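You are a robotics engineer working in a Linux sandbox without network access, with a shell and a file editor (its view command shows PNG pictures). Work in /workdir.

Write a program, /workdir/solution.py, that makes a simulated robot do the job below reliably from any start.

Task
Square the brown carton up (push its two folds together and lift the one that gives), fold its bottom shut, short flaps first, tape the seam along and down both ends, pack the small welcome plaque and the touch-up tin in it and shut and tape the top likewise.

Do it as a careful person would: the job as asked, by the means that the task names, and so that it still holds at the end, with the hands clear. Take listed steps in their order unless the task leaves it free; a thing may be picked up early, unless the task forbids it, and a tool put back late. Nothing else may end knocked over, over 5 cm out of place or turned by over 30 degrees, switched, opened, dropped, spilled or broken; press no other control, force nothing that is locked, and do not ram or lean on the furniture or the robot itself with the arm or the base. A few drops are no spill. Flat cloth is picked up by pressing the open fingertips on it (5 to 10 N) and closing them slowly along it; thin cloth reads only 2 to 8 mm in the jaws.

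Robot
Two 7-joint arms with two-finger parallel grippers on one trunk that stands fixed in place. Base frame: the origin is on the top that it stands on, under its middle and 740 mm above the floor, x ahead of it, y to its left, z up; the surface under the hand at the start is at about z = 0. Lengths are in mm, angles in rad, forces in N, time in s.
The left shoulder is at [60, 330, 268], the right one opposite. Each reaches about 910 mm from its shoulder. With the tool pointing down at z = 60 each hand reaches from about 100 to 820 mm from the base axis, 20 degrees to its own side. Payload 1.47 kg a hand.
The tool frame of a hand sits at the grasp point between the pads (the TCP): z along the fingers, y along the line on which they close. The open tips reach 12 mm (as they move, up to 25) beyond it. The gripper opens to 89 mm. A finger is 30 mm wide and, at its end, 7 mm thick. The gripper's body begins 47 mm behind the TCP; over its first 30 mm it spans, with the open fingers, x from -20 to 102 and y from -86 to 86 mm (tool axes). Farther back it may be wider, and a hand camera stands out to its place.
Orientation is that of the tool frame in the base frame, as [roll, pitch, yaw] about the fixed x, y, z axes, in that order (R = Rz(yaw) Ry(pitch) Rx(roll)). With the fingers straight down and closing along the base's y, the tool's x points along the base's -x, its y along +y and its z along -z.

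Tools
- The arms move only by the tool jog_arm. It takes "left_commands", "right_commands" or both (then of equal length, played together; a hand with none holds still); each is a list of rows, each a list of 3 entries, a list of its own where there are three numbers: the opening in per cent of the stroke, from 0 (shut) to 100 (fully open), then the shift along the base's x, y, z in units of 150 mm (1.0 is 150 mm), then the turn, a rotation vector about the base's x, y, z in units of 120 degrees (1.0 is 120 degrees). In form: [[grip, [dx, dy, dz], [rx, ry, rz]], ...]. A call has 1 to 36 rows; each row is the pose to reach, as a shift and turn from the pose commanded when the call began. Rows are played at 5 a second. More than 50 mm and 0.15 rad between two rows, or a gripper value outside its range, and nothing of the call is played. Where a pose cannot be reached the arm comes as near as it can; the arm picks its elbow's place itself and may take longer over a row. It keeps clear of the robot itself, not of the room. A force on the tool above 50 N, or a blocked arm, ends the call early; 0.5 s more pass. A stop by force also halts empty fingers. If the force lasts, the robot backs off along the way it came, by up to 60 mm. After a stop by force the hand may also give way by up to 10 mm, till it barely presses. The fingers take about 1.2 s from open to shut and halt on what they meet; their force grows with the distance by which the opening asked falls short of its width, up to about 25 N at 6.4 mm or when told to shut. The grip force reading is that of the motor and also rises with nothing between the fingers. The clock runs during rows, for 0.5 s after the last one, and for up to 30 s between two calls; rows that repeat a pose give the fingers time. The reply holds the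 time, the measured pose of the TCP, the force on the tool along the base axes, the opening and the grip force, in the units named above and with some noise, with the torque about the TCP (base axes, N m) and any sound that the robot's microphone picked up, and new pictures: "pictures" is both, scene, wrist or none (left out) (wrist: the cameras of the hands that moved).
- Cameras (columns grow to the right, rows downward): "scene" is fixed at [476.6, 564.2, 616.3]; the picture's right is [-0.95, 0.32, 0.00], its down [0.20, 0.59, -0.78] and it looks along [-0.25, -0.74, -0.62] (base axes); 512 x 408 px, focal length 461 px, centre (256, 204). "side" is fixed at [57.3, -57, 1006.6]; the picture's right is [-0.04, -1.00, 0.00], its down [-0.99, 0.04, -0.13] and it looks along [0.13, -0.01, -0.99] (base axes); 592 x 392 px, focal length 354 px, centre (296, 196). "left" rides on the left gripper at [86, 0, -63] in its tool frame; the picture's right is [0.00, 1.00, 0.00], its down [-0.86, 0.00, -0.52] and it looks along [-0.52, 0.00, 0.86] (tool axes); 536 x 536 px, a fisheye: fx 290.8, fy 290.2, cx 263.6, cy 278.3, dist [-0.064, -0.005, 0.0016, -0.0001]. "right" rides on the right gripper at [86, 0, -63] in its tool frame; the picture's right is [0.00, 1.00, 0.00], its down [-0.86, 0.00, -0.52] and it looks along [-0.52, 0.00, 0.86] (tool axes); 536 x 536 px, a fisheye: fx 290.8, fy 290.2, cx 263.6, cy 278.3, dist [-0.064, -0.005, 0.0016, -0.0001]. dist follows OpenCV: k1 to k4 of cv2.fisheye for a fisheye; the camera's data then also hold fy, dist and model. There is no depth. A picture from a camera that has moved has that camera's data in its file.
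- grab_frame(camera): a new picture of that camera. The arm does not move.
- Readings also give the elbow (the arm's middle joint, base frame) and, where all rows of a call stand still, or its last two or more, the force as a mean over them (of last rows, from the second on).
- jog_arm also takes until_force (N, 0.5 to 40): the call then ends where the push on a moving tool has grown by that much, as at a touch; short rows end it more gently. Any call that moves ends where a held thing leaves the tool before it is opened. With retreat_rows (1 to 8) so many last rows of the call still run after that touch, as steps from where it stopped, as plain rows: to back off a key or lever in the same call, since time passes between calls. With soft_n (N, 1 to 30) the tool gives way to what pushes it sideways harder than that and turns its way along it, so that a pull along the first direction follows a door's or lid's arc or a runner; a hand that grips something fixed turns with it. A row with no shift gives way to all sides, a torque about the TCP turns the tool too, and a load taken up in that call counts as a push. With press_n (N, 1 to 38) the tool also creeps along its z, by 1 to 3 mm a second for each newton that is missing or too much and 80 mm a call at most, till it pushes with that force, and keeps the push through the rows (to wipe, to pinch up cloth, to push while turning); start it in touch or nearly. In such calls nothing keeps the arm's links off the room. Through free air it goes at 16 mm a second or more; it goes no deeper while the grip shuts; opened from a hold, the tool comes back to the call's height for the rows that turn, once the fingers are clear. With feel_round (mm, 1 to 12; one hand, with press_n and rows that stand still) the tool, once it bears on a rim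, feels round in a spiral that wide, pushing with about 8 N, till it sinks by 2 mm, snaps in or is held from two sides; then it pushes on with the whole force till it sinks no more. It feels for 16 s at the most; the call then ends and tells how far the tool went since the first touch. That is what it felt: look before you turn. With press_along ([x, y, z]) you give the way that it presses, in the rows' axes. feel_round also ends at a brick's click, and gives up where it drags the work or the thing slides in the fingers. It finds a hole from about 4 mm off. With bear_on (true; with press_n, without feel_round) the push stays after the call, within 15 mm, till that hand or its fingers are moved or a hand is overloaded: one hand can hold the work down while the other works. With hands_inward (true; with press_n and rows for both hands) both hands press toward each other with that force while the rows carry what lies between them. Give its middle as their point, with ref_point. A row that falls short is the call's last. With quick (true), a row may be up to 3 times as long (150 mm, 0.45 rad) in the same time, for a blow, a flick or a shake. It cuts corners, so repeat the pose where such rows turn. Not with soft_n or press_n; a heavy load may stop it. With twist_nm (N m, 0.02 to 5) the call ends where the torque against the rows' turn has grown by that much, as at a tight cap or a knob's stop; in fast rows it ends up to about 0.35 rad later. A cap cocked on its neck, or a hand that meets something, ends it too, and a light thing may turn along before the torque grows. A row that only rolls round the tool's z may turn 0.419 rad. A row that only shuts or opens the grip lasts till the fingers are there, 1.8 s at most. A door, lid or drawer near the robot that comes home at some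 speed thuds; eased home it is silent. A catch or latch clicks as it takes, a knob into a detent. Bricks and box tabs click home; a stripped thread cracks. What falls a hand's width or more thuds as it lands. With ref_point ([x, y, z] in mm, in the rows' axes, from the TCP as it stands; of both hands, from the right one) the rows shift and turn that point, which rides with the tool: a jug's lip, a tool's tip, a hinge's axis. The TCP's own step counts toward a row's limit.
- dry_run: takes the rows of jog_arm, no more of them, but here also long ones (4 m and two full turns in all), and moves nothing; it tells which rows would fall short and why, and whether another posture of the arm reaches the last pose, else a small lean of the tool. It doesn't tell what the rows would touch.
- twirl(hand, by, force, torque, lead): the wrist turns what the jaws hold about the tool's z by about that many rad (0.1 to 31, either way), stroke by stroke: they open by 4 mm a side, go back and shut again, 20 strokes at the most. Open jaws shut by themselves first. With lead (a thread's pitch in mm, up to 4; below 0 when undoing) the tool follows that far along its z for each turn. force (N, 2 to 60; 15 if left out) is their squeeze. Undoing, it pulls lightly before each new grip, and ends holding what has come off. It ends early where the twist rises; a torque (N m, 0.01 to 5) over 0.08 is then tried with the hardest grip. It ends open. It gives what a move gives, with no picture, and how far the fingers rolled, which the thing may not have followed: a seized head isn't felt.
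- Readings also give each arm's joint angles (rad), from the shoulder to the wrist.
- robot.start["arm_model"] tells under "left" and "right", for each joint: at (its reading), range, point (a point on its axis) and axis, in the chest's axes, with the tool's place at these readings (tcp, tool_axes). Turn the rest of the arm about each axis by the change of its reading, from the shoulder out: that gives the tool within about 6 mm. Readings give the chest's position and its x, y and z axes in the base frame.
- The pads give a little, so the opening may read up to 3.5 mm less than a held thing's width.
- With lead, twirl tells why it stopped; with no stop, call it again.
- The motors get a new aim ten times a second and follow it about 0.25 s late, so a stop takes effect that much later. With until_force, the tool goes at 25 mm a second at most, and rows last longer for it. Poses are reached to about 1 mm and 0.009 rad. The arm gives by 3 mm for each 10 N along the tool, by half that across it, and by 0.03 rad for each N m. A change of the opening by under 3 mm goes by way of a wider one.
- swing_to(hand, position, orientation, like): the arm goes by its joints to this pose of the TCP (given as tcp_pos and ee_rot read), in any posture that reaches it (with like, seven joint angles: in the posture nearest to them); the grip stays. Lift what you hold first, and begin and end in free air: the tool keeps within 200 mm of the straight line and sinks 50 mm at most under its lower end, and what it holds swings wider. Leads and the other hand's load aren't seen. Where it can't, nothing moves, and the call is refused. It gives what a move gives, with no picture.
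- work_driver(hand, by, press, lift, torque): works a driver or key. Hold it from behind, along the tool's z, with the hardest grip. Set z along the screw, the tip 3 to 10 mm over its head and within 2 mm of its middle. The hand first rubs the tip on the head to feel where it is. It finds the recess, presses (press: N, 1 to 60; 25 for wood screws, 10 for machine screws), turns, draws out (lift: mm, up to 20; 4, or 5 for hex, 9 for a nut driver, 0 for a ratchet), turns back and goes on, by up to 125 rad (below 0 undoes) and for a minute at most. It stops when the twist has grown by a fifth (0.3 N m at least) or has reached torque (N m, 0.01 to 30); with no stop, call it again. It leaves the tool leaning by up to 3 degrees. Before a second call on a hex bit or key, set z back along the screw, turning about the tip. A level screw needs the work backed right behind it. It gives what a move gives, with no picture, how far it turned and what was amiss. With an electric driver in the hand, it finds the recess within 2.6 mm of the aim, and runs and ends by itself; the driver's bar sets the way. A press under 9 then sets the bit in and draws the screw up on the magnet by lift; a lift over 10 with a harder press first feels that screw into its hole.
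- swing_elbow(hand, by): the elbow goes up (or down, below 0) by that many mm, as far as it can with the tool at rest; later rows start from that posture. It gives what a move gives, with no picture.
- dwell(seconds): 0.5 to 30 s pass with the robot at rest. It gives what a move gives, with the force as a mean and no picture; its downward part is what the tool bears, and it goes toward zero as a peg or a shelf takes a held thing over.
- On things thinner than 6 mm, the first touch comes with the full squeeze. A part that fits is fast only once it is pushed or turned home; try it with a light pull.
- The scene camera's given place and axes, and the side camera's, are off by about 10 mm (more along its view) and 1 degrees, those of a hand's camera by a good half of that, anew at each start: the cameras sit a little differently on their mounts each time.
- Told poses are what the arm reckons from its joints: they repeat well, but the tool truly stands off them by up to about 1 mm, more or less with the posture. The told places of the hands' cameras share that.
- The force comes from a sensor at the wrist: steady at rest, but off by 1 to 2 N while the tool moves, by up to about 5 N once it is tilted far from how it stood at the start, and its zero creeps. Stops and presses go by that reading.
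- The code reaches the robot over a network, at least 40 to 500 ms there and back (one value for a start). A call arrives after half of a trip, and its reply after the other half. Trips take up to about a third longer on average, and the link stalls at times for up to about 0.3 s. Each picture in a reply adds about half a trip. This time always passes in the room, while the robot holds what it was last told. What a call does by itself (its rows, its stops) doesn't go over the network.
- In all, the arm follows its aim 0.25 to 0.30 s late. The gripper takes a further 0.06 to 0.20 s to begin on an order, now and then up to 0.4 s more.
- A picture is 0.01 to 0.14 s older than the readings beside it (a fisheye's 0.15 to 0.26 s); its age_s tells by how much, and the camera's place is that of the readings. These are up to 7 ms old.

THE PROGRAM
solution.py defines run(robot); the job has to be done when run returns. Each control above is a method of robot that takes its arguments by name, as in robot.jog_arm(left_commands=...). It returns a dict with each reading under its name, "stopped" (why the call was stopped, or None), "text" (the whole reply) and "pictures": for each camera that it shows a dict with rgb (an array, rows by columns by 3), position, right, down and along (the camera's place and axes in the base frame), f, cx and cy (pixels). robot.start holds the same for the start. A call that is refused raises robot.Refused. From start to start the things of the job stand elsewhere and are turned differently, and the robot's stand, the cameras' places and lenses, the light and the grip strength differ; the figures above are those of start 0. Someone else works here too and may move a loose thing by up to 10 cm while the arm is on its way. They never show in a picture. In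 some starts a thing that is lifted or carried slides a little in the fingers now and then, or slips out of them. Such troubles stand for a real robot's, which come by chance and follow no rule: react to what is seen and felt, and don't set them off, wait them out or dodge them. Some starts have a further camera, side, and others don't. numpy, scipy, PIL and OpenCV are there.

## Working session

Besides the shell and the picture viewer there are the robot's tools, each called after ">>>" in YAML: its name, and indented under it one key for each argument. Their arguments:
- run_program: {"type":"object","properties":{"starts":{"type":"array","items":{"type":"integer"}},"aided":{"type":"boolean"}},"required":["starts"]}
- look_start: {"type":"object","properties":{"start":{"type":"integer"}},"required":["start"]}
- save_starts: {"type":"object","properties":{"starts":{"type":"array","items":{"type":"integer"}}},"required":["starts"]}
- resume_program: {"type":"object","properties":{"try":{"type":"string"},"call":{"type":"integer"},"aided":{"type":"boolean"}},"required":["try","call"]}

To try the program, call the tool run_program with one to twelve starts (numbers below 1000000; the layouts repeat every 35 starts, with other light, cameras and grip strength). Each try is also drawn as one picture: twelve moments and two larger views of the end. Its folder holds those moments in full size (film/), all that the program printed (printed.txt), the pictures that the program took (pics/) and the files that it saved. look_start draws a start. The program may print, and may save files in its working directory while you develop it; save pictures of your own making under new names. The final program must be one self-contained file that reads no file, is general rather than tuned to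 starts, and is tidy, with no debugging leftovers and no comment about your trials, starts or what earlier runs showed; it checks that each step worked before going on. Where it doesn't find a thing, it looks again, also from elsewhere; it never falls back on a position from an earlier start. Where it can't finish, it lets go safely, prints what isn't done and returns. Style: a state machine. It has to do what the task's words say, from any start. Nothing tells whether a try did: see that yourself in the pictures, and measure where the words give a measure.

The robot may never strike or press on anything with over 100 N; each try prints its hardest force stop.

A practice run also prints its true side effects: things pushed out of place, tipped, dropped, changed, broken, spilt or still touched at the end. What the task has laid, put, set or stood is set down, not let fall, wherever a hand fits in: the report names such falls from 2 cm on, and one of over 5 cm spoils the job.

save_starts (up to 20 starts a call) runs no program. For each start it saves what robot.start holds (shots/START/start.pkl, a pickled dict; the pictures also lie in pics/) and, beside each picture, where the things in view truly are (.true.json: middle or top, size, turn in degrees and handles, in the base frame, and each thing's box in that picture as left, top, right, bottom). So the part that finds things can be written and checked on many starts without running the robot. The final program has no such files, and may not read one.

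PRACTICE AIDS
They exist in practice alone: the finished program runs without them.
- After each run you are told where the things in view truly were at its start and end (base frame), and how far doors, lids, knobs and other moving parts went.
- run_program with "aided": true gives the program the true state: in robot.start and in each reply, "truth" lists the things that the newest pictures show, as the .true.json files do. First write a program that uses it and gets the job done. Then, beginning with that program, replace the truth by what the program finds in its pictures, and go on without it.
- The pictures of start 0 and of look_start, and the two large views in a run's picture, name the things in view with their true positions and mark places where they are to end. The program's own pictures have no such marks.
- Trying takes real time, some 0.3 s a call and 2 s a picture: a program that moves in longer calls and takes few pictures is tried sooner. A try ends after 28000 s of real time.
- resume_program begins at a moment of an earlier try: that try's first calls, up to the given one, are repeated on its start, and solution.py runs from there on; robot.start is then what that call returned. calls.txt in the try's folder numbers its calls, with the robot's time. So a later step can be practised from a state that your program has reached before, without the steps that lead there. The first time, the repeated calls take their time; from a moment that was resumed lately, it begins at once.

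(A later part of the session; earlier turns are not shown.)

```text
truly, at the start (base frame, mm): brown carton middle [147.0, -72.0, 2.0], turned -80.0 degrees; small welcome plaque middle [320.0, 178.0, 10.0], turned 148.0 degrees; brown carton inside top [103.0, -80.0, 89.0], turned -80.0 degrees; touch-up tin middle [70.0, 218.0, 23.0], turned 166.0 degrees; carton leaflet middle [481.0, -139.0, 133.0], turned -80.0 degrees; brown carton back top flap middle [270.0, -223.0, 12.0], turned to 0.0 degrees (shut 90.0, open 0.0); brown carton front top flap middle [239.0, -55.0, 2.0], turned to 0.0 degrees (shut 90.0, open 0.0); brown carton left top flap middle [229.0, -22.0, 9.0], turned to 0.0 degrees (shut 90.0, open 0.0); brown carton back wall middle [177.0, -239.0, 12.0], turned to 178.0 degrees (shut 90.0, open 0.0); brown carton left wall middle [140.0, -38.0, 9.0], turned to 2.0 degrees (shut 90.0, open 0.0); brown carton back bottom flap middle [85.0, -256.0, 12.0], turned to 0.0 degrees (shut 90.0, open 0.0); brown carton front bottom flap middle [54.0, -89.0, 2.0], turned to 0.0 degrees (shut 90.0, open 0.0); brown carton left bottom flap middle [52.0, -54.0, 9.0], turned to 0.0 degrees (shut 90.0, open 0.0)
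truly, at the end (base frame, mm): brown carton middle [354.0, 9.0, 53.0], turned -84.0 degrees; small welcome plaque middle [214.0, 5.0, 17.0], turned 93.0 degrees; brown carton inside top [268.0, 1.0, 8.0], turned -84.0 degrees; touch-up tin middle [273.0, -8.0, 27.0], turned -99.0 degrees; brown carton left top flap middle [256.0, 121.0, 143.0], turned to 1.5 degrees (shut 90.0, open 0.0); brown carton left wall middle [256.0, 122.0, 53.0], turned to 90.2 degrees (shut 90.0, open 0.0); brown carton front top flap middle [354.0, 9.0, 147.0], turned to 0.4 degrees (shut 90.0, open 0.0); brown carton back top flap middle [181.0, -7.0, 146.0], turned to 0.7 degrees (shut 90.0, open 0.0); brown carton right top flap middle [279.0, -119.0, 143.0], turned to 1.5 degrees (shut 90.0, open 0.0); brown carton left bottom flap middle [260.0, 79.0, 6.0], turned to 89.9 degrees (shut 90.0, open 0.0); brown carton back wall middle [181.0, -7.0, 52.0], turned to 89.8 degrees (shut 90.0, open 0.0); brown carton front bottom flap middle [311.0, 5.0, 2.0], turned to 90.1 degrees (shut 90.0, open 0.0); brown carton back bottom flap middle [224.0, -3.0, 2.0], turned to 89.8 degrees (shut 90.0, open 0.0); brown carton right wall middle [279.0, -120.0, 53.0], turned to 90.2 degrees (shut 90.0, open 0.0); carton leaflet middle [484.0, -139.0, 133.0], turned -81.0 degrees; brown carton right bottom flap middle [276.0, -77.0, 6.0], turned to 89.9 degrees (shut 90.0, open 0.0)
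truly, parts that move: brown carton back top flap turns from 90 (shut) to 0 (open) degrees: 0 at the start, 0 to 1.8 on the way, 0.7 at the end; brown carton front top flap turns from 90 (shut) to 0 (open) degrees: 0 at the start, -0.1 to 2.2 on the way, 0.4 at the end; brown carton left top flap turns from 90 (shut) to 0 (open) degrees: 0 at the start, 0 to 2.9 on the way, 1.5 at the end; brown carton back wall turns from 90 (shut) to 0 (open) degrees: 178 at the start, 70.9 to 178 on the way, 89.8 at the end; brown carton left wall turns from 90 (shut) to 0 (open) degrees: 2 at the start, 2 to 109.1 on the way, 90.2 at the end; brown carton back bottom flap turns from 90 (shut) to 0 (open) degrees: 0 at the start, -1.9 to 90.3 on the way, 89.8 at the end; brown carton front bottom flap turns from 90 (shut) to 0 (open) degrees: 0 at the start, -1.5 to 90.3 on the way, 90.1 at the end; brown carton left bottom flap turns from 90 (shut) to 0 (open) degrees: 0 at the start, 0 to 145.1 on the way, 89.9 at the end
fold_short (top): the right arm finds no way to [ 287. -177.  138.]
fold_short (top): the right arm finds no way to [ 288. -177.  138.]
fold_short (top): the right arm finds no way to [ 288. -177.  138.]
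fold_short (top): the right arm finds no way to [ 287. -177.  138.]
fold_short (top): the right arm finds no way to [ 287. -177.  138.]
fold_short (top): the right arm finds no way to [ 287. -177.  138.]
fold_short (top): the right arm finds no way to [ 288. -177.  138.]
fold_short (top): the right arm finds no way to [ 287. -177.  138.]
Not done: fold the top shut, tape the top

start 1114: the program ran to its end; ended at 1006 s after 476 calls; force stops 0; side effects: none; picture: runs/078_start1114/film.png
truly, at the start (base frame, mm): brown carton middle [137.0, -136.0, 2.0], turned -80.0 degrees; small welcome plaque middle [266.0, 213.0, 10.0], turned -73.0 degrees; brown carton inside top [93.0, -144.0, 89.0], turned -80.0 degrees; touch-up tin middle [142.0, 72.0, 23.0], turned 90.0 degrees; red tape gun middle [155.0, -577.0, 29.0], turned 8.0 degrees; carton leaflet middle [523.0, -184.0, 133.0], turned -87.0 degrees; brown carton left top flap middle [219.0, -85.0, 9.0], turned to 0.0 degrees (shut 90.0, open 0.0); brown carton front top flap middle [230.0, -119.0, 2.0], turned to 0.0 degrees (shut 90.0, open 0.0); brown carton left wall middle [131.0, -102.0, 9.0], turned to 2.0 degrees (shut 90.0, open 0.0); brown carton back top flap middle [260.0, -286.0, 12.0], turned to 0.0 degrees (shut 90.0, open 0.0)
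truly, at the end (base frame, mm): brown carton middle [290.0, -39.0, 52.0], turned -92.0 degrees; small welcome plaque middle [149.0, -23.0, 17.0], turned -94.0 degrees; brown carton inside top [204.0, -36.0, 8.0], turned -92.0 degrees; touch-up tin middle [208.0, -44.0, 27.0], turned 88.0 degrees; brown carton right top flap middle [200.0, -114.0, 99.0], turned to 90.0 degrees (shut 90.0, open 0.0); brown carton front top flap middle [247.0, -38.0, 103.0], turned to 89.9 degrees (shut 90.0, open 0.0); brown carton left top flap middle [206.0, 43.0, 99.0], turned to 90.0 degrees (shut 90.0, open 0.0); brown carton back top flap middle [160.0, -34.0, 103.0], turned to 90.3 degrees (shut 90.0, open 0.0); brown carton right wall middle [199.0, -157.0, 52.0], turned to 90.0 degrees (shut 90.0, open 0.0); brown carton left wall middle [208.0, 86.0, 52.0], turned to 90.0 degrees (shut 90.0, open 0.0); brown carton back wall middle [117.0, -32.0, 52.0], turned to 90.0 degrees (shut 90.0, open 0.0); carton leaflet middle [523.0, -184.0, 133.0], turned -87.0 degrees; brown carton left bottom flap middle [206.0, 43.0, 5.0], turned to 89.8 degrees (shut 90.0, open 0.0); brown carton front bottom flap middle [247.0, -38.0, 2.0], turned to 90.0 degrees (shut 90.0, open 0.0); brown carton back bottom flap middle [160.0, -34.0, 2.0], turned to 90.0 degrees (shut 90.0, open 0.0)
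truly, parts that move: brown carton left top flap turns from 90 (shut) to 0 (open) degrees: 0 at the start, 0 to 135.5 on the way, 90 at the end; brown carton front top flap turns from 90 (shut) to 0 (open) degrees: 0 at the start, -0.1 to 90.3 on the way, 89.9 at the end; brown carton left wall turns from 90 (shut) to 0 (open) degrees: 2 at the start, 2 to 109 on the way, 90 at the end; brown carton back top flap turns from 90 (shut) to 0 (open) degrees: 0 at the start, 0 to 90.3 on the way, 90.3 at the end; brown carton right top flap turns from 90 (shut) to 0 (open) degrees: -0 at the start, -0 to 136.5 on the way, 90 at the end; brown carton back wall turns from 90 (shut) to 0 (open) degrees: 178 at the start, 71 to 178 on the way, 90 at the end; brown carton right wall turns from 90 (shut) to 0 (open) degrees: 2 at the start, 2 to 90.9 on the way, 90 at the end; brown carton left bottom flap turns from 90 (shut) to 0 (open) degrees: 0 at the start, 0 to 141.5 on the way, 89.8 at the end
The carton is packed and taped.

start 1115: the program ran to its end; ended at 894 s after 475 calls; force stops 0; side effects: none; picture: runs/078_start1115/film.png
truly, at the start (base frame, mm): brown carton middle [210.0, -229.0, 2.0], turned -88.0 degrees; small welcome plaque middle [252.0, 172.0, 10.0], turned -17.0 degrees; brown carton inside top [165.0, -230.0, 89.0], turned -88.0 degrees; touch-up tin middle [85.0, 82.0, 23.0], turned 21.0 degrees; carton leaflet middle [535.0, -193.0, 133.0], turned -90.0 degrees; brown carton back top flap middle [308.0, -396.0, 12.0], turned to 0.0 degrees (shut 90.0, open 0.0); brown carton left top flap middle [299.0, -191.0, 9.0], turned to 0.0 degrees (shut 90.0, open 0.0); brown carton back wall middle [215.0, -398.0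, 12.0], turned to 178.0 degrees (shut 90.0, open 0.0); brown carton front top flap middle [304.0, -226.0, 2.0], turned to 0.0 degrees (shut 90.0, open 0.0); red tape gun middle [188.0, -590.0, 29.0], turned 2.0 degrees; brown carton left wall middle [209.0, -194.0, 9.0], turned to 2.0 degrees (shut 90.0, open 0.0); brown carton back bottom flap middle [121.0, -401.0, 12.0], turned to 0.0 degrees (shut 90.0, open 0.0)
truly, at the end (base frame, mm): brown carton middle [292.0, -41.0, 52.0], turned -92.0 degrees; small welcome plaque middle [152.0, -27.0, 17.0], turned -95.0 degrees; brown carton inside top [205.0, -38.0, 8.0], turned -92.0 degrees; touch-up tin middle [210.0, -47.0, 27.0], turned 23.0 degrees; brown carton right top flap middle [202.0, -116.0, 99.0], turned to 89.9 degrees (shut 90.0, open 0.0); brown carton front top flap middle [249.0, -39.0, 103.0], turned to 89.8 degrees (shut 90.0, open 0.0); brown carton left top flap middle [208.0, 41.0, 99.0], turned to 89.9 degrees (shut 90.0, open 0.0); brown carton back top flap middle [162.0, -36.0, 103.0], turned to 90.1 degrees (shut 90.0, open 0.0); brown carton right wall middle [200.0, -159.0, 52.0], turned to 90.0 degrees (shut 90.0, open 0.0); brown carton left wall middle [210.0, 84.0, 52.0], turned to 90.0 degrees (shut 90.0, open 0.0); brown carton back wall middle [119.0, -34.0, 52.0], turned to 90.0 degrees (shut 90.0, open 0.0); brown carton left bottom flap middle [208.0, 41.0, 5.0], turned to 89.8 degrees (shut 90.0, open 0.0); brown carton front bottom flap middle [249.0, -39.0, 2.0], turned to 90.0 degrees (shut 90.0, open 0.0); carton leaflet middle [535.0, -193.0, 133.0], turned -90.0 degrees
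truly, parts that move: brown carton back top flap turns from 90 (shut) to 0 (open) degrees: 0 at the start, 0 to 90.3 on the way, 90.1 at the end; brown carton left top flap turns from 90 (shut) to 0 (open) degrees: 0 at the start, -0.1 to 135.4 on the way, 89.9 at the end; brown carton back wall turns from 90 (shut) to 0 (open) degrees: 178 at the start, 71.1 to 178 on the way, 90 at the end; brown carton front top flap turns from 90 (shut) to 0 (open) degrees: 0 at the start, -0.5 to 90.3 on the way, 89.8 at the end; brown carton left wall turns from 90 (shut) to 0 (open) degrees: 2 at the start, 2 to 108.9 on the way, 90 at the end; brown carton back bottom flap turns from 90 (shut) to 0 (open) degrees: 0 at the start, -2.4 to 90.3 on the way, 90 at the end; brown carton left bottom flap turns from 90 (shut) to 0 (open) degrees: 0 at the start, 0 to 144.4 on the way, 89.8 at the end; brown carton front bottom flap turns from 90 (shut) to 0 (open) degrees: 0 at the start, -1.5 to 90.3 on the way, 90 at the end
The carton is packed and taped.

start 1116: the program ran to its end; ended at 228 s after 102 calls; force stops 0; side effects: none; picture: runs/078_start1116/film.png
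truly, at the start (base frame, mm): brown carton middle [180.0, -55.0, 2.0], turned -59.0 degrees; small welcome plaque middle [260.0, 265.0, 10.0], turned -72.0 degrees; brown carton inside top [141.0, -77.0, 89.0], turned -59.0 degrees; touch-up tin middle [162.0, 187.0, 23.0], turned 89.0 degrees; brown carton back top flap middle [347.0, -153.0, 12.0], turned to 0.0 degrees (shut 90.0, open 0.0); carton leaflet middle [579.0, -23.0, 133.0], turned -79.0 degrees; brown carton back wall middle [266.0, -201.0, 12.0], turned to 178.0 degrees (shut 90.0, open 0.0); brown carton front top flap middle [261.0, -7.0, 2.0], turned to 0.0 degrees (shut 90.0, open 0.0); brown carton left top flap middle [239.0, 21.0, 9.0], turned to 0.0 degrees (shut 90.0, open 0.0); brown carton left wall middle [162.0, -24.0, 9.0], turned to 2.0 degrees (shut 90.0, open 0.0); brown carton back bottom flap middle [185.0, -249.0, 12.0], turned to 0.0 degrees (shut 90.0, open 0.0); brown carton front bottom flap middle [99.0, -102.0, 2.0], turned to 0.0 degrees (shut 90.0, open 0.0); brown carton left bottom flap middle [84.0, -70.0, 9.0], turned to 0.0 degrees (shut 90.0, open 0.0)
truly, at the end (base frame, mm): brown carton middle [125.0, -118.0, 2.0], turned -38.0 degrees; small welcome plaque middle [560.0, 255.0, 10.0], turned 0.0 degrees; brown carton inside top [98.0, -153.0, 89.0], turned -38.0 degrees; touch-up tin middle [394.0, 213.0, 23.0], turned 134.0 degrees; brown carton back top flap middle [317.0, -148.0, 12.0], turned to -0.0 degrees (shut 90.0, open 0.0); brown carton back wall middle [260.0, -222.0, 12.0], turned to 178.0 degrees (shut 90.0, open 0.0); brown carton front top flap middle [183.0, -44.0, 2.0], turned to 0.0 degrees (shut 90.0, open 0.0); brown carton left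 top flap middle [153.0, -25.0, 9.0], turned to 0.0 degrees (shut 90.0, open 0.0); brown carton left wall middle [98.0, -97.0, 9.0], turned to 2.0 degrees (shut 90.0, open 0.0); brown carton right top flap middle [343.0, -172.0, 5.0], turned to 0.0 degrees (shut 90.0, open 0.0); brown carton back bottom flap middle [203.0, -296.0, 12.0], turned to 0.0 degrees (shut 90.0, open 0.0); brown carton front bottom flap middle [68.0, -192.0, 2.0], turned to 0.1 degrees (shut 90.0, open 0.0); brown carton left bottom flap middle [43.0, -168.0, 9.0], turned to 0.0 degrees (shut 90.0, open 0.0); carton leaflet middle [519.0, -70.0, 133.0], turned -56.0 degrees
truly, parts that move: brown carton back top flap turns from 90 (shut) to 0 (open) degrees: 0 at the start, 0 to 0 on the way, -0 at the end; brown carton back wall turns from 90 (shut) to 0 (open) degrees: 178 at the start, 178 to 178 on the way, 178 at the end; brown carton front top flap turns from 90 (shut) to 0 (open) degrees: 0 at the start, 0 to 0 on the way, 0 at the end; brown carton left top flap turns from 90 (shut) to 0 (open) degrees: 0 at the start, 0 to 0 on the way, 0 at the end; brown carton left wall turns from 90 (shut) to 0 (open) degrees: 2 at the start, 2 to 2 on the way, 2 at the end; brown carton back bottom flap turns from 90 (shut) to 0 (open) degrees: 0 at the start, 0 to 0 on the way, 0 at the end; brown carton front bottom flap turns from 90 (shut) to 0 (open) degrees: 0 at the start, 0 to 0.1 on the way, 0.1 at the end; brown carton left bottom flap turns from 90 (shut) to 0 (open) degrees: 0 at the start, 0 to 0 on the way, 0 at the end
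centre_carton (bottom): the left arm finds no way to [ 66. -36. 109.]
centre_carton (bottom): the left arm finds no way to [ 66. -36. 109.]
centre_carton (bottom): the left arm finds no way to [ 66. -36. 109.]
centre_carton (bottom): the left arm finds no way to [ 66. -36. 109.]
centre_carton (bottom): the left arm finds no way to [ 66. -36. 109.]
centre_carton (bottom): the left arm finds no way to [ 66. -36. 109.]
centre_carton (bottom): the left arm finds no way to [ 66. -36. 109.]
centre_carton (bottom): the left arm finds no way to [ 66. -36. 109.]
Not done: square the carton up, fold the bottom shut, tape the bottom, pack the plaque, pack the tin, fold the top shut, tape the top

start 1117: the program ran to its end; ended at 1020 s after 487 calls; force stops 0; side effects: none; picture: runs/078_start1117/film.png
truly, at the start (base frame, mm): brown carton middle [148.0, -137.0, 2.0], turned -90.0 degrees; small welcome plaque middle [241.0, 195.0, 10.0], turned -109.0 degrees; brown carton inside top [103.0, -137.0, 89.0], turned -90.0 degrees; touch-up tin middle [50.0, 180.0, 23.0], turned -87.0 degrees; carton leaflet middle [488.0, -222.0, 133.0], turned -90.0 degrees; brown carton back top flap middle [242.0, -307.0, 12.0], turned to 0.0 degrees (shut 90.0, open 0.0); brown carton front top flap middle [242.0, -137.0, 2.0], turned to 0.0 degrees (shut 90.0, open 0.0); brown carton left top flap middle [238.0, -102.0, 9.0], turned to 0.0 degrees (shut 90.0, open 0.0); brown carton back wall middle [148.0, -307.0, 12.0], turned to 178.0 degrees (shut 90.0, open 0.0); brown carton left wall middle [148.0, -102.0, 9.0], turned to 2.0 degrees (shut 90.0, open 0.0)
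truly, at the end (base frame, mm): brown carton middle [292.0, -41.0, 52.0], turned -92.0 degrees; small welcome plaque middle [150.0, -28.0, 17.0], turned -93.0 degrees; brown carton inside top [206.0, -38.0, 8.0], turned -92.0 degrees; touch-up tin middle [209.0, -47.0, 27.0], turned -84.0 degrees; brown carton right top flap middle [203.0, -116.0, 99.0], turned to 89.9 degrees (shut 90.0, open 0.0); brown carton front top flap middle [249.0, -39.0, 103.0], turned to 89.8 degrees (shut 90.0, open 0.0); brown carton left top flap middle [209.0, 41.0, 99.0], turned to 89.9 degrees (shut 90.0, open 0.0); brown carton back top flap middle [162.0, -36.0, 103.0], turned to 90.1 degrees (shut 90.0, open 0.0); brown carton right wall middle [201.0, -159.0, 52.0], turned to 90.1 degrees (shut 90.0, open 0.0); brown carton left wall middle [210.0, 84.0, 52.0], turned to 90.1 degrees (shut 90.0, open 0.0); brown carton back wall middle [119.0, -34.0, 52.0], turned to 89.9 degrees (shut 90.0, open 0.0); carton leaflet middle [488.0, -222.0, 133.0], turned -90.0 degrees; brown carton left bottom flap middle [209.0, 41.0, 5.0], turned to 89.8 degrees (shut 90.0, open 0.0); brown carton front bottom flap middle [249.0, -39.0, 2.0], turned to 90.0 degrees (shut 90.0, open 0.0); brown carton back bottom flap middle [162.0, -36.0, 2.0], turned to 90.0 degrees (shut 90.0, open 0.0)
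truly, parts that move: brown carton back top flap turns from 90 (shut) to 0 (open) degrees: 0 at the start, 0 to 90.3 on the way, 90.1 at the end; brown carton front top flap turns from 90 (shut) to 0 (open) degrees: 0 at the start, 0 to 90.3 on the way, 89.8 at the end; brown carton left top flap turns from 90 (shut) to 0 (open) degrees: 0 at the start, 0 to 135.7 on the way, 89.9 at the end; brown carton back wall turns from 90 (shut) to 0 (open) degrees: 178 at the start, 71 to 178 on the way, 89.9 at the end; brown carton left wall turns from 90 (shut) to 0 (open) degrees: 2 at the start, 2 to 109 on the way, 90.1 at the end; brown carton left bottom flap turns from 90 (shut) to 0 (open) degrees: 0 at the start, 0 to 144.1 on the way, 89.8 at the end; brown carton front bottom flap turns from 90 (shut) to 0 (open) degrees: 0 at the start, -1.5 to 90.3 on the way, 90 at the end; brown carton back bottom flap turns from 90 (shut) to 0 (open) degrees: 0 at the start, -2.3 to 90.3 on the way, 90 at the end
The carton is packed and taped.

start 1118: the program ran to its end; ended at 960 s after 473 calls; force stops 0; side effects: none; picture: runs/078_start1118/film.png
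truly, at the start (base frame, mm): brown carton middle [168.0, -151.0, 2.0], turned -93.0 degrees; small welcome plaque middle [145.0, 100.0, 10.0], turned -174.0 degrees; brown carton inside top [123.0, -149.0, 89.0], turned -93.0 degrees; touch-up tin middle [279.0, 278.0, 23.0], turned 97.0 degrees; carton leaflet middle [493.0, -98.0, 133.0], turned -106.0 degrees; brown carton back top flap middle [254.0, -325.0, 12.0], turned to 0.0 degrees (shut 90.0, open 0.0); brown carton front top flap middle [262.0, -155.0, 2.0], turned to 0.0 degrees (shut 90.0, open 0.0); brown carton left top flap middle [259.0, -120.0, 9.0], turned to 0.0 degrees (shut 90.0, open 0.0); brown carton back wall middle [160.0, -321.0, 12.0], turned to 178.0 degrees (shut 90.0, open 0.0); brown carton left wall middle [170.0, -116.0, 9.0], turned to 2.0 degrees (shut 90.0, open 0.0); brown carton back bottom flap middle [67.0, -316.0, 12.0], turned to 0.0 degrees (shut 90.0, open 0.0); brown carton front bottom flap middle [74.0, -147.0, 2.0], turned to 0.0 degrees (shut 90.0, open 0.0); brown carton left bottom flap middle [80.0, -112.0, 9.0], turned to 0.0 degrees (shut 90.0, open 0.0); red tape gun middle [125.0, -513.0, 29.0], turned 1.0 degrees
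truly, at the end (base frame, mm): brown carton middle [293.0, -42.0, 52.0], turned -92.0 degrees; small welcome plaque middle [150.0, -31.0, 17.0], turned 88.0 degrees; brown carton inside top [206.0, -39.0, 8.0], turned -92.0 degrees; touch-up tin middle [209.0, -49.0, 27.0], turned 95.0 degrees; brown carton right top flap middle [203.0, -118.0, 99.0], turned to 89.9 degrees (shut 90.0, open 0.0); brown carton front top flap middle [250.0, -41.0, 103.0], turned to 89.8 degrees (shut 90.0, open 0.0); brown carton left top flap middle [209.0, 39.0, 99.0], turned to 89.9 degrees (shut 90.0, open 0.0); brown carton back top flap middle [162.0, -38.0, 103.0], turned to 90.1 degrees (shut 90.0, open 0.0); brown carton right wall middle [202.0, -161.0, 52.0], turned to 89.9 degrees (shut 90.0, open 0.0); brown carton left wall middle [210.0, 82.0, 52.0], turned to 89.9 degrees (shut 90.0, open 0.0); brown carton back wall middle [119.0, -36.0, 52.0], turned to 90.1 degrees (shut 90.0, open 0.0); carton leaflet middle [494.0, -98.0, 133.0], turned -106.0 degrees; brown carton front bottom flap middle [250.0, -41.0, 2.0], turned to 90.0 degrees (shut 90.0, open 0.0); brown carton left bottom flap middle [209.0, 39.0, 5.0], turned to 89.8 degrees (shut 90.0, open 0.0); brown carton back bottom flap middle [162.0, -38.0, 2.0], turned to 90.0 degrees (shut 90.0, open 0.0)
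truly, parts that move: brown carton back top flap turns from 90 (shut) to 0 (open) degrees: 0 at the start, -0.4 to 90.3 on the way, 90.1 at the end; brown carton front top flap turns from 90 (shut) to 0 (open) degrees: 0 at the start, 0 to 90.3 on the way, 89.8 at the end; brown carton left top flap turns from 90 (shut) to 0 (open) degrees: 0 at the start, 0 to 134.8 on the way, 89.9 at the end; brown carton back wall turns from 90 (shut) to 0 (open) degrees: 178 at the start, 71.1 to 178 on the way, 90.1 at the end; brown carton left wall turns from 90 (shut) to 0 (open) degrees: 2 at the start, 2 to 108.9 on the way, 89.9 at the end; brown carton back bottom flap turns from 90 (shut) to 0 (open) degrees: 0 at the start, -2.6 to 90.3 on the way, 90 at the end; brown carton front bottom flap turns from 90 (shut) to 0 (open) degrees: 0 at the start, -1.5 to 90.3 on the way, 90 at the end; brown carton left bottom flap turns from 90 (shut) to 0 (open) degrees: 0 at the start, 0 to 141.3 on the way, 89.8 at the end
The carton is packed and taped.

start 1119: the program ran to its end; ended at 952 s after 477 calls; force stops 0; side effects: none; picture: runs/078_start1119/film.png
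truly, at the start (base frame, mm): brown carton middle [148.0, -137.0, 2.0], turned -90.0 degrees; small welcome plaque middle [205.0, 185.0, 10.0], turned -103.0 degrees; brown carton inside top [103.0, -137.0, 89.0], turned -90.0 degrees; touch-up tin middle [104.0, 62.0, 23.0], turned 171.0 degrees; carton leaflet middle [488.0, -222.0, 133.0], turned -90.0 degrees; brown carton back top flap middle [242.0, -307.0, 12.0], turned to 0.0 degrees (shut 90.0, open 0.0); brown carton left top flap middle [238.0, -102.0, 9.0], turned to 0.0 degrees (shut 90.0, open 0.0); brown carton front top flap middle [242.0, -137.0, 2.0], turned to 0.0 degrees (shut 90.0, open 0.0); brown carton back wall middle [148.0, -307.0, 12.0], turned to 178.0 degrees (shut 90.0, open 0.0); red tape gun middle [168.0, -582.0, 29.0], turned 0.0 degrees; brown carton left wall middle [148.0, -102.0, 9.0], turned to 2.0 degrees (shut 90.0, open 0.0); brown carton back bottom flap middle [54.0, -307.0, 12.0], turned to 0.0 degrees (shut 90.0, open 0.0)
truly, at the end (base frame, mm): brown carton middle [292.0, -40.0, 52.0], turned -92.0 degrees; small welcome plaque middle [149.0, -26.0, 17.0], turned -92.0 degrees; brown carton inside top [205.0, -37.0, 8.0], turned -92.0 degrees; touch-up tin middle [209.0, -46.0, 27.0], turned -146.0 degrees; brown carton right top flap middle [202.0, -116.0, 99.0], turned to 89.9 degrees (shut 90.0, open 0.0); brown carton front top flap middle [248.0, -39.0, 103.0], turned to 89.9 degrees (shut 90.0, open 0.0); brown carton left top flap middle [208.0, 42.0, 99.0], turned to 89.9 degrees (shut 90.0, open 0.0); brown carton back top flap middle [161.0, -35.0, 103.0], turned to 90.1 degrees (shut 90.0, open 0.0); brown carton right wall middle [200.0, -159.0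, 52.0], turned to 90.0 degrees (shut 90.0, open 0.0); brown carton left wall middle [209.0, 85.0, 52.0], turned to 90.0 degrees (shut 90.0, open 0.0); brown carton back wall middle [118.0, -34.0, 52.0], turned to 90.0 degrees (shut 90.0, open 0.0); carton leaflet middle [488.0, -222.0, 133.0], turned -90.0 degrees; brown carton left bottom flap middle [208.0, 42.0, 5.0], turned to 89.8 degrees (shut 90.0, open 0.0); brown carton front bottom flap middle [248.0, -39.0, 2.0], turned to 90.0 degrees (shut 90.0, open 0.0); brown carton back bottom flap middle [161.0, -35.0, 2.0], turned to 90.0 degrees (shut 90.0, open 0.0)
truly, parts that move: brown carton back top flap turns from 90 (shut) to 0 (open) degrees: 0 at the start, 0 to 90.3 on the way, 90.1 at the end; brown carton left top flap turns from 90 (shut) to 0 (open) degrees: 0 at the start, 0 to 136.4 on the way, 89.9 at the end; brown carton front top flap turns from 90 (shut) to 0 (open) degrees: 0 at the start, 0 to 90.3 on the way, 89.9 at the end; brown carton back wall turns from 90 (shut) to 0 (open) degrees: 178 at the start, 70.9 to 178 on the way, 90 at the end; brown carton left wall turns from 90 (shut) to 0 (open) degrees: 2 at the start, 2 to 109.1 on the way, 90 at the end; brown carton back bottom flap turns from 90 (shut) to 0 (open) degrees: 0 at the start, -1.7 to 90.3 on the way, 90 at the end; brown carton left bottom flap turns from 90 (shut) to 0 (open) degrees: 0 at the start, 0 to 145.9 on the way, 89.8 at the end; brown carton front bottom flap turns from 90 (shut) to 0 (open) degrees: 0 at the start, -1.5 to 90.3 on the way, 90 at the end
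The carton is packed and taped.

start 1120: the program ran to its end; ended at 962 s after 525 calls; force stops 0; side effects: none; picture: runs/078_start1120/film.png
truly, at the start (base frame, mm): brown carton middle [138.0, -147.0, 2.0], turned -86.0 degrees; small welcome plaque middle [291.0, 172.0, 10.0], turned -50.0 degrees; brown carton inside top [93.0, -150.0, 89.0], turned -86.0 degrees; touch-up tin middle [112.0, 67.0, 23.0], turned 123.0 degrees; carton leaflet middle [548.0, -206.0, 133.0], turned -102.0 degrees; brown carton left top flap middle [225.0, -106.0, 9.0], turned to 0.0 degrees (shut 90.0, open 0.0); brown carton front top flap middle [232.0, -141.0, 2.0], turned to 0.0 degrees (shut 90.0, open 0.0); brown carton back top flap middle [242.0, -311.0, 12.0], turned to 0.0 degrees (shut 90.0, open 0.0); red tape gun middle [161.0, -559.0, 29.0], turned 17.0 degrees; brown carton left wall middle [136.0, -112.0, 9.0], turned to 2.0 degrees (shut 90.0, open 0.0); brown carton back wall middle [149.0, -317.0, 12.0], turned to 178.0 degrees (shut 90.0, open 0.0)
truly, at the end (base frame, mm): brown carton middle [290.0, -41.0, 52.0], turned -92.0 degrees; small welcome plaque middle [151.0, -22.0, 17.0], turned 84.0 degrees; brown carton inside top [204.0, -38.0, 8.0], turned -92.0 degrees; touch-up tin middle [210.0, -44.0, 27.0], turned 117.0 degrees; brown carton right top flap middle [201.0, -116.0, 99.0], turned to 90.0 degrees (shut 90.0, open 0.0); brown carton front top flap middle [247.0, -39.0, 103.0], turned to 89.8 degrees (shut 90.0, open 0.0); brown carton left top flap middle [206.0, 41.0, 99.0], turned to 90.0 degrees (shut 90.0, open 0.0); brown carton back top flap middle [160.0, -36.0, 103.0], turned to 90.3 degrees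 (shut 90.0, open 0.0); brown carton right wall middle [199.0, -159.0, 52.0], turned to 90.1 degrees (shut 90.0, open 0.0); brown carton left wall middle [208.0, 84.0, 52.0], turned to 90.1 degrees (shut 90.0, open 0.0); brown carton back wall middle [117.0, -34.0, 52.0], turned to 89.9 degrees (shut 90.0, open 0.0); brown carton left bottom flap middle [206.0, 41.0, 5.0], turned to 89.8 degrees (shut 90.0, open 0.0); brown carton front bottom flap middle [247.0, -39.0, 2.0], turned to 90.0 degrees (shut 90.0, open 0.0); brown carton back bottom flap middle [160.0, -36.0, 2.0], turned to 90.0 degrees (shut 90.0, open 0.0); carton leaflet middle [548.0, -206.0, 133.0], turned -102.0 degrees
truly, parts that move: brown carton left top flap turns from 90 (shut) to 0 (open) degrees: 0 at the start, 0 to 135.5 on the way, 90 at the end; brown carton front top flap turns from 90 (shut) to 0 (open) degrees: 0 at the start, 0 to 90.3 on the way, 89.8 at the end; brown carton back top flap turns from 90 (shut) to 0 (open) degrees: 0 at the start, 0 to 90.3 on the way, 90.3 at the end; brown carton left wall turns from 90 (shut) to 0 (open) degrees: 2 at the start, 2 to 108.7 on the way, 90.1 at the end; brown carton back wall turns from 90 (shut) to 0 (open) degrees: 178 at the start, 71.3 to 178 on the way, 89.9 at the end; brown carton left bottom flap turns from 90 (shut) to 0 (open) degrees: 0 at the start, 0 to 140.8 on the way, 89.8 at the end; brown carton back bottom flap turns from 90 (shut) to 0 (open) degrees: 0 at the start, -2 to 90.3 on the way, 90 at the end; brown carton front bottom flap turns from 90 (shut) to 0 (open) degrees: 0 at the start, -1.5 to 90.3 on the way, 90 at the end
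clear_bench (bottom): the plaque has slipped out of the hand
pack_plaque (top): the plaque has slipped out of the hand
The carton is packed and taped.

start 1121: the program ran to its end; ended at 1049 s after 496 calls; force stops 0; side effects: none; picture: runs/078_start1121/film.png
truly, at the start (base frame, mm): brown carton middle [138.0, -58.0, 2.0], turned -94.0 degrees; small welcome plaque middle [292.0, 177.0, 10.0], turned -61.0 degrees; brown carton inside top [93.0, -55.0, 89.0], turned -94.0 degrees; touch-up tin middle [109.0, 174.0, 23.0], turned 164.0 degrees; carton leaflet middle [557.0, -153.0, 133.0], turned -93.0 degrees; brown carton left top flap middle [230.0, -28.0, 9.0], turned to 0.0 degrees (shut 90.0, open 0.0); brown carton front top flap middle [231.0, -64.0, 2.0], turned to 0.0 degrees (shut 90.0, open 0.0); brown carton back top flap middle [220.0, -233.0, 12.0], turned to 0.0 degrees (shut 90.0, open 0.0); brown carton left wall middle [140.0, -23.0, 9.0], turned to 2.0 degrees (shut 90.0, open 0.0); brown carton back wall middle [127.0, -227.0, 12.0], turned to 178.0 degrees (shut 90.0, open 0.0)
truly, at the end (base frame, mm): brown carton middle [292.0, -42.0, 52.0], turned -92.0 degrees; small welcome plaque middle [150.0, -30.0, 17.0], turned -92.0 degrees; brown carton inside top [205.0, -40.0, 8.0], turned -92.0 degrees; touch-up tin middle [210.0, -33.0, 27.0], turned 118.0 degrees; brown carton right top flap middle [202.0, -118.0, 99.0], turned to 89.9 degrees (shut 90.0, open 0.0); brown carton front top flap middle [248.0, -41.0, 103.0], turned to 89.8 degrees (shut 90.0, open 0.0); brown carton left top flap middle [207.0, 39.0, 99.0], turned to 89.9 degrees (shut 90.0, open 0.0); brown carton back top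 flap middle [161.0, -38.0, 103.0], turned to 90.2 degrees (shut 90.0, open 0.0); brown carton right wall middle [201.0, -161.0, 52.0], turned to 90.1 degrees (shut 90.0, open 0.0); brown carton left wall middle [209.0, 82.0, 52.0], turned to 90.1 degrees (shut 90.0, open 0.0); brown carton back wall middle [118.0, -36.0, 52.0], turned to 89.9 degrees (shut 90.0, open 0.0); brown carton left bottom flap middle [207.0, 39.0, 5.0], turned to 89.8 degrees (shut 90.0, open 0.0); brown carton front bottom flap middle [248.0, -41.0, 2.0], turned to 90.0 degrees (shut 90.0, open 0.0); brown carton back bottom flap middle [161.0, -38.0, 2.0], turned to 90.0 degrees (shut 90.0, open 0.0); carton leaflet middle [557.0, -153.0, 133.0], turned -93.0 degrees
truly, parts that move: brown carton left top flap turns from 90 (shut) to 0 (open) degrees: 0 at the start, 0 to 136.3 on the way, 89.9 at the end; brown carton front top flap turns from 90 (shut) to 0 (open) degrees: 0 at the start, -0.1 to 90.3 on the way, 89.8 at the end; brown carton back top flap turns from 90 (shut) to 0 (open) degrees: 0 at the start, 0 to 90.3 on the way, 90.2 at the end; brown carton left wall turns from 90 (shut) to 0 (open) degrees: 2 at the start, 2 to 108.6 on the way, 90.1 at the end; brown carton back wall turns from 90 (shut) to 0 (open) degrees: 178 at the start, 71.4 to 178 on the way, 89.9 at the end; brown carton back bottom flap turns from 90 (shut) to 0 (open) degrees: 0 at the start, -1.5 to 90.3 on the way, 90 at the end; brown carton front bottom flap turns from 90 (shut) to 0 (open) degrees: 0 at the start, -0.8 to 90.3 on the way, 90 at the end; brown carton left bottom flap turns from 90 (shut) to 0 (open) degrees: 0 at the start, 0 to 146.5 on the way, 89.8 at the end
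pack_tin (top): the fingers do not get round the tin
The carton is packed and taped.
```

View /workdir/runs/078_start1116/film.png

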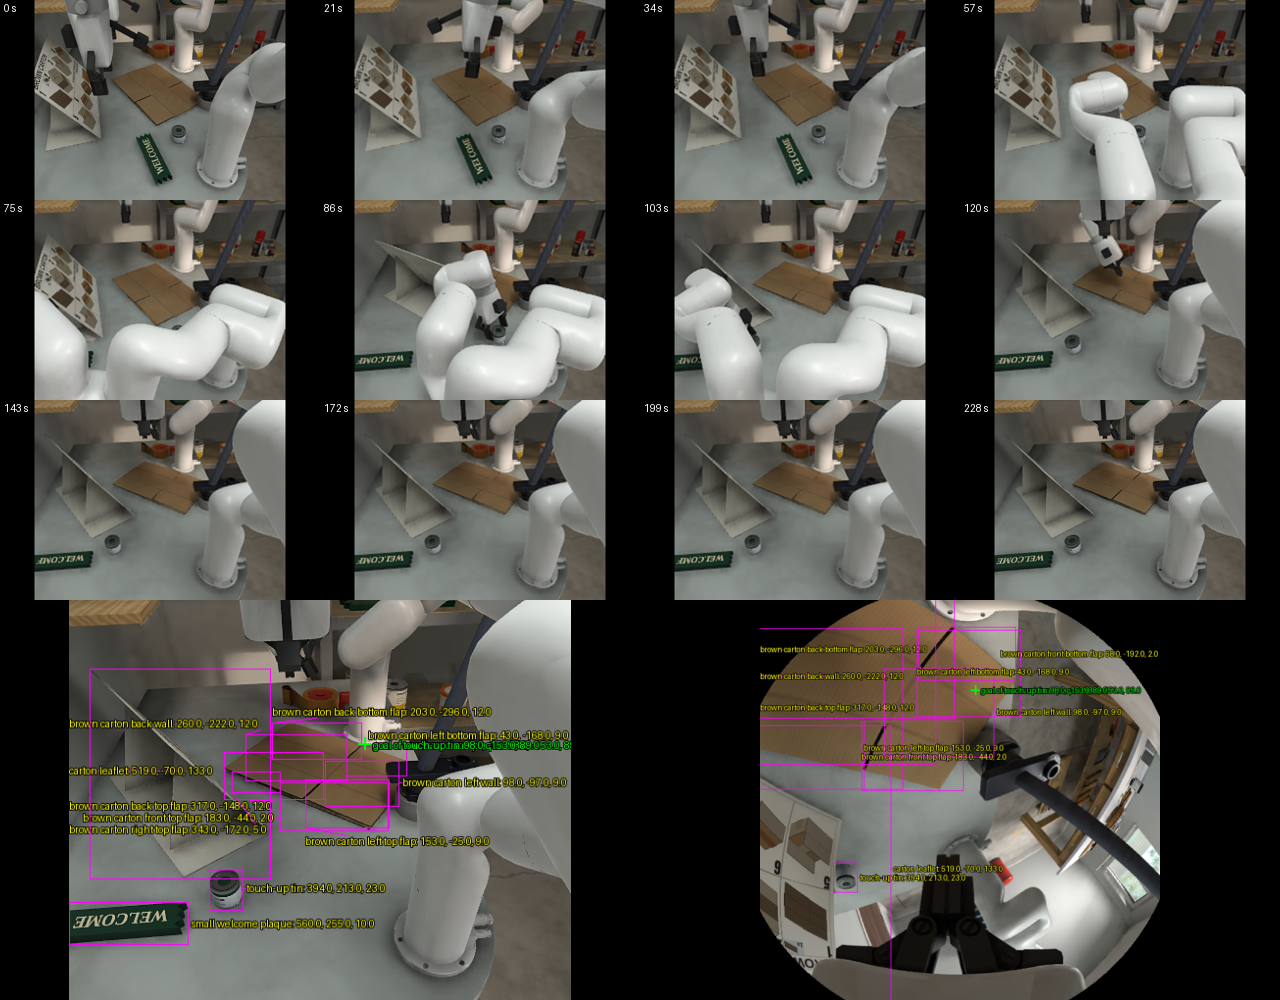

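```bash
cd /workdir; cat src/60_square.py | sed -n 1,60p; sed -n 1,30p src/62_flaps.py; tail -60 runs/078_start1116/calls.txt | cut -c1-160 | head -30
```

```text
# ---------------------------------------------------------------- squaring the flat carton
# Written for a carton whose right fold gives; where the left one does, the hands swap roles.

def facing(flat):
    return 1 if cosd(flat.yaw) > 0 else -1


def squaring_place(flat):
    return Pose.flat(212, 22 * facing(flat), 90 - 90 * facing(flat))


def at_folds(flat, stop, lifter):
    """The poses of both hands, from those of the hand at the firm fold and the one that lifts."""
    if facing(flat) > 0:
        return {LEFT: flat @ stop, RIGHT: flat @ lifter}
    mirror = np.diag([-1, 1, 1])
    return {hand: flat @ Pose(mirror @ pose.p, mirror @ pose.R @ np.diag([1, -1, 1]))
            for hand, pose in ((RIGHT, stop), (LEFT, lifter))}


def paths(pairs):
    return {hand: [pair[hand] for pair in pairs] for hand in HANDS}


def drag_flat(rig, flat, goal, check):
    """Slides the flat carton under the fingertips of both hands."""
    def hands(pose, lift=0):
        ahead = turn(Z, -facing(flat) * wrap(pose.yaw, 180))
        return at_folds(pose, on_tips(ahead @ turn(Y, 10) @ from_end(LEFT, 18), (35, 100, 1 + lift)),
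                        on_tips(ahead @ turn(Y, 27) @ from_end(RIGHT, 16), (42, -65, 5.5 + lift)))

    goal = flat.toward(goal, 1 + 3.5 / max(flat.gap(goal) * vec(1, 80)))       # the card lags behind the fingers
    rig.set_grips(0, 0)
    rig.travel_both(paths([hands(flat, 80), hands(flat), hands(goal)]), [CARTON])
    check()
    need(rig.move_both(hands(flat, 18)) and rig.move_both(hands(flat), step=5)
         and rig.play(paths([hands(pose) for pose in line(flat, goal, 8, 0.04)])), "the flat carton is stuck")
    rig.move_both(hands(goal, 80))


def square_up(rig, flat, bias, check):
    """Pushes the folds together, lifts the one that gives and bends the creases past square.
    The lifting finger meets its fold `bias` higher than usual."""
    edge = vec(13, 44.4, 12)

    def stop(lean, height, y=120):
        pose = placed(turn(Y, 16) @ from_end(LEFT, lean), (-15, 0, 24.2), (26, y, 0))
        return pose.shifted((height - pose.at(SHUT_TIPS)[:, 2].min()) * Z)

    def lifter(y, z):
        return placed(turn(X, 20) @ turn(Y, 14) @ axes(-Z, X), edge, (30, y, z))

    def rising(angle):
        diagonal = vec(0, -240 - 170 * cosd(angle), 170 * sind(angle))
        diagonal -= unit(diagonal) * np.interp(angle, (2, 2.5, 12, 20, 30, 45, 90), (0, 15, 14, 8, 4, 1, -3))
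        _, y, z = turn(X, -np.interp(angle, (2, 12, 70, 104), (0, 2, 2, -0.5))) @ diagonal
        return at_folds(flat, stop(4 + 0.52 * max(0, angle - 40), stop_level), lifter(121 + y, lifter_level + z))

    def leaning(angle, lift=0):
        return lifter(-122 - 170 * cosd(angle), 170 * sind(angle) + np.interp(angle, (100, 140), (5, 8)) + lift)
# ---------------------------------------------------------------- folding the flaps
# The carton's frame: origin in its middle, y along the seam, z up.

LID = 52.5                      # height of the shut flaps over the middle
SHUT_TIPS = np.array([(x, y, 24.2) for x in (-15, 15) for y in (-6, 6)])


def carton_block(box, top=137):
    return [Block((-89, -124, -140), (89, 124, top), box)]


def from_end(hand, lean, camera=1):
    """Fingers down and leaning in from the hand's own end; camera 1: outward, -1: inward."""
    return axes((0, -SIDE[hand] * sind(lean), -cosd(lean)), camera * SIDE[hand] * Y)


def on_tips(R, where):
    """The shut fingers with their lowest corner at this place."""
    return placed(R, SHUT_TIPS[(SHUT_TIPS @ R[2]).argmin()], where)


def flap_axes(outward, angle):
    """Along a flap folded by this angle, and its outer normal."""
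    return Z * cosd(angle) - outward * sind(angle), outward * cosd(angle) + Z * sind(angle)


def on_flap(R, hinge, outward, angle, radius):
    """The shut fingertips touching the outside of a flap."""
    along, normal = flap_axes(outward, angle)
    tip = SHUT_TIPS.mean(0)
43 103.1 s jog_arm
44 104.9 s jog_arm
45 107.5 s swing_to
46 113.5 s swing_to
47 114.7 s dwell
48 115.0 s grab_frame
49 115.4 s grab_frame
50 117.8 s jog_arm
51 120.1 s swing_to
52 121.9 s jog_arm
53 127.9 s jog_arm
54 130.0 s swing_to
55 131.2 s dwell
56 131.5 s grab_frame
57 131.9 s grab_frame
58 135.0 s swing_to
59 136.7 s jog_arm
60 142.7 s jog_arm
61 144.9 s swing_to
62 146.1 s dwell
63 146.3 s grab_frame
64 146.7 s grab_frame
65 149.8 s swing_to
66 151.6 s jog_arm
67 157.5 s jog_arm
68 159.7 s swing_to
69 160.9 s dwell
70 161.2 s grab_frame
71 161.6 s grab_frame
72 163.9 s swing_to
```

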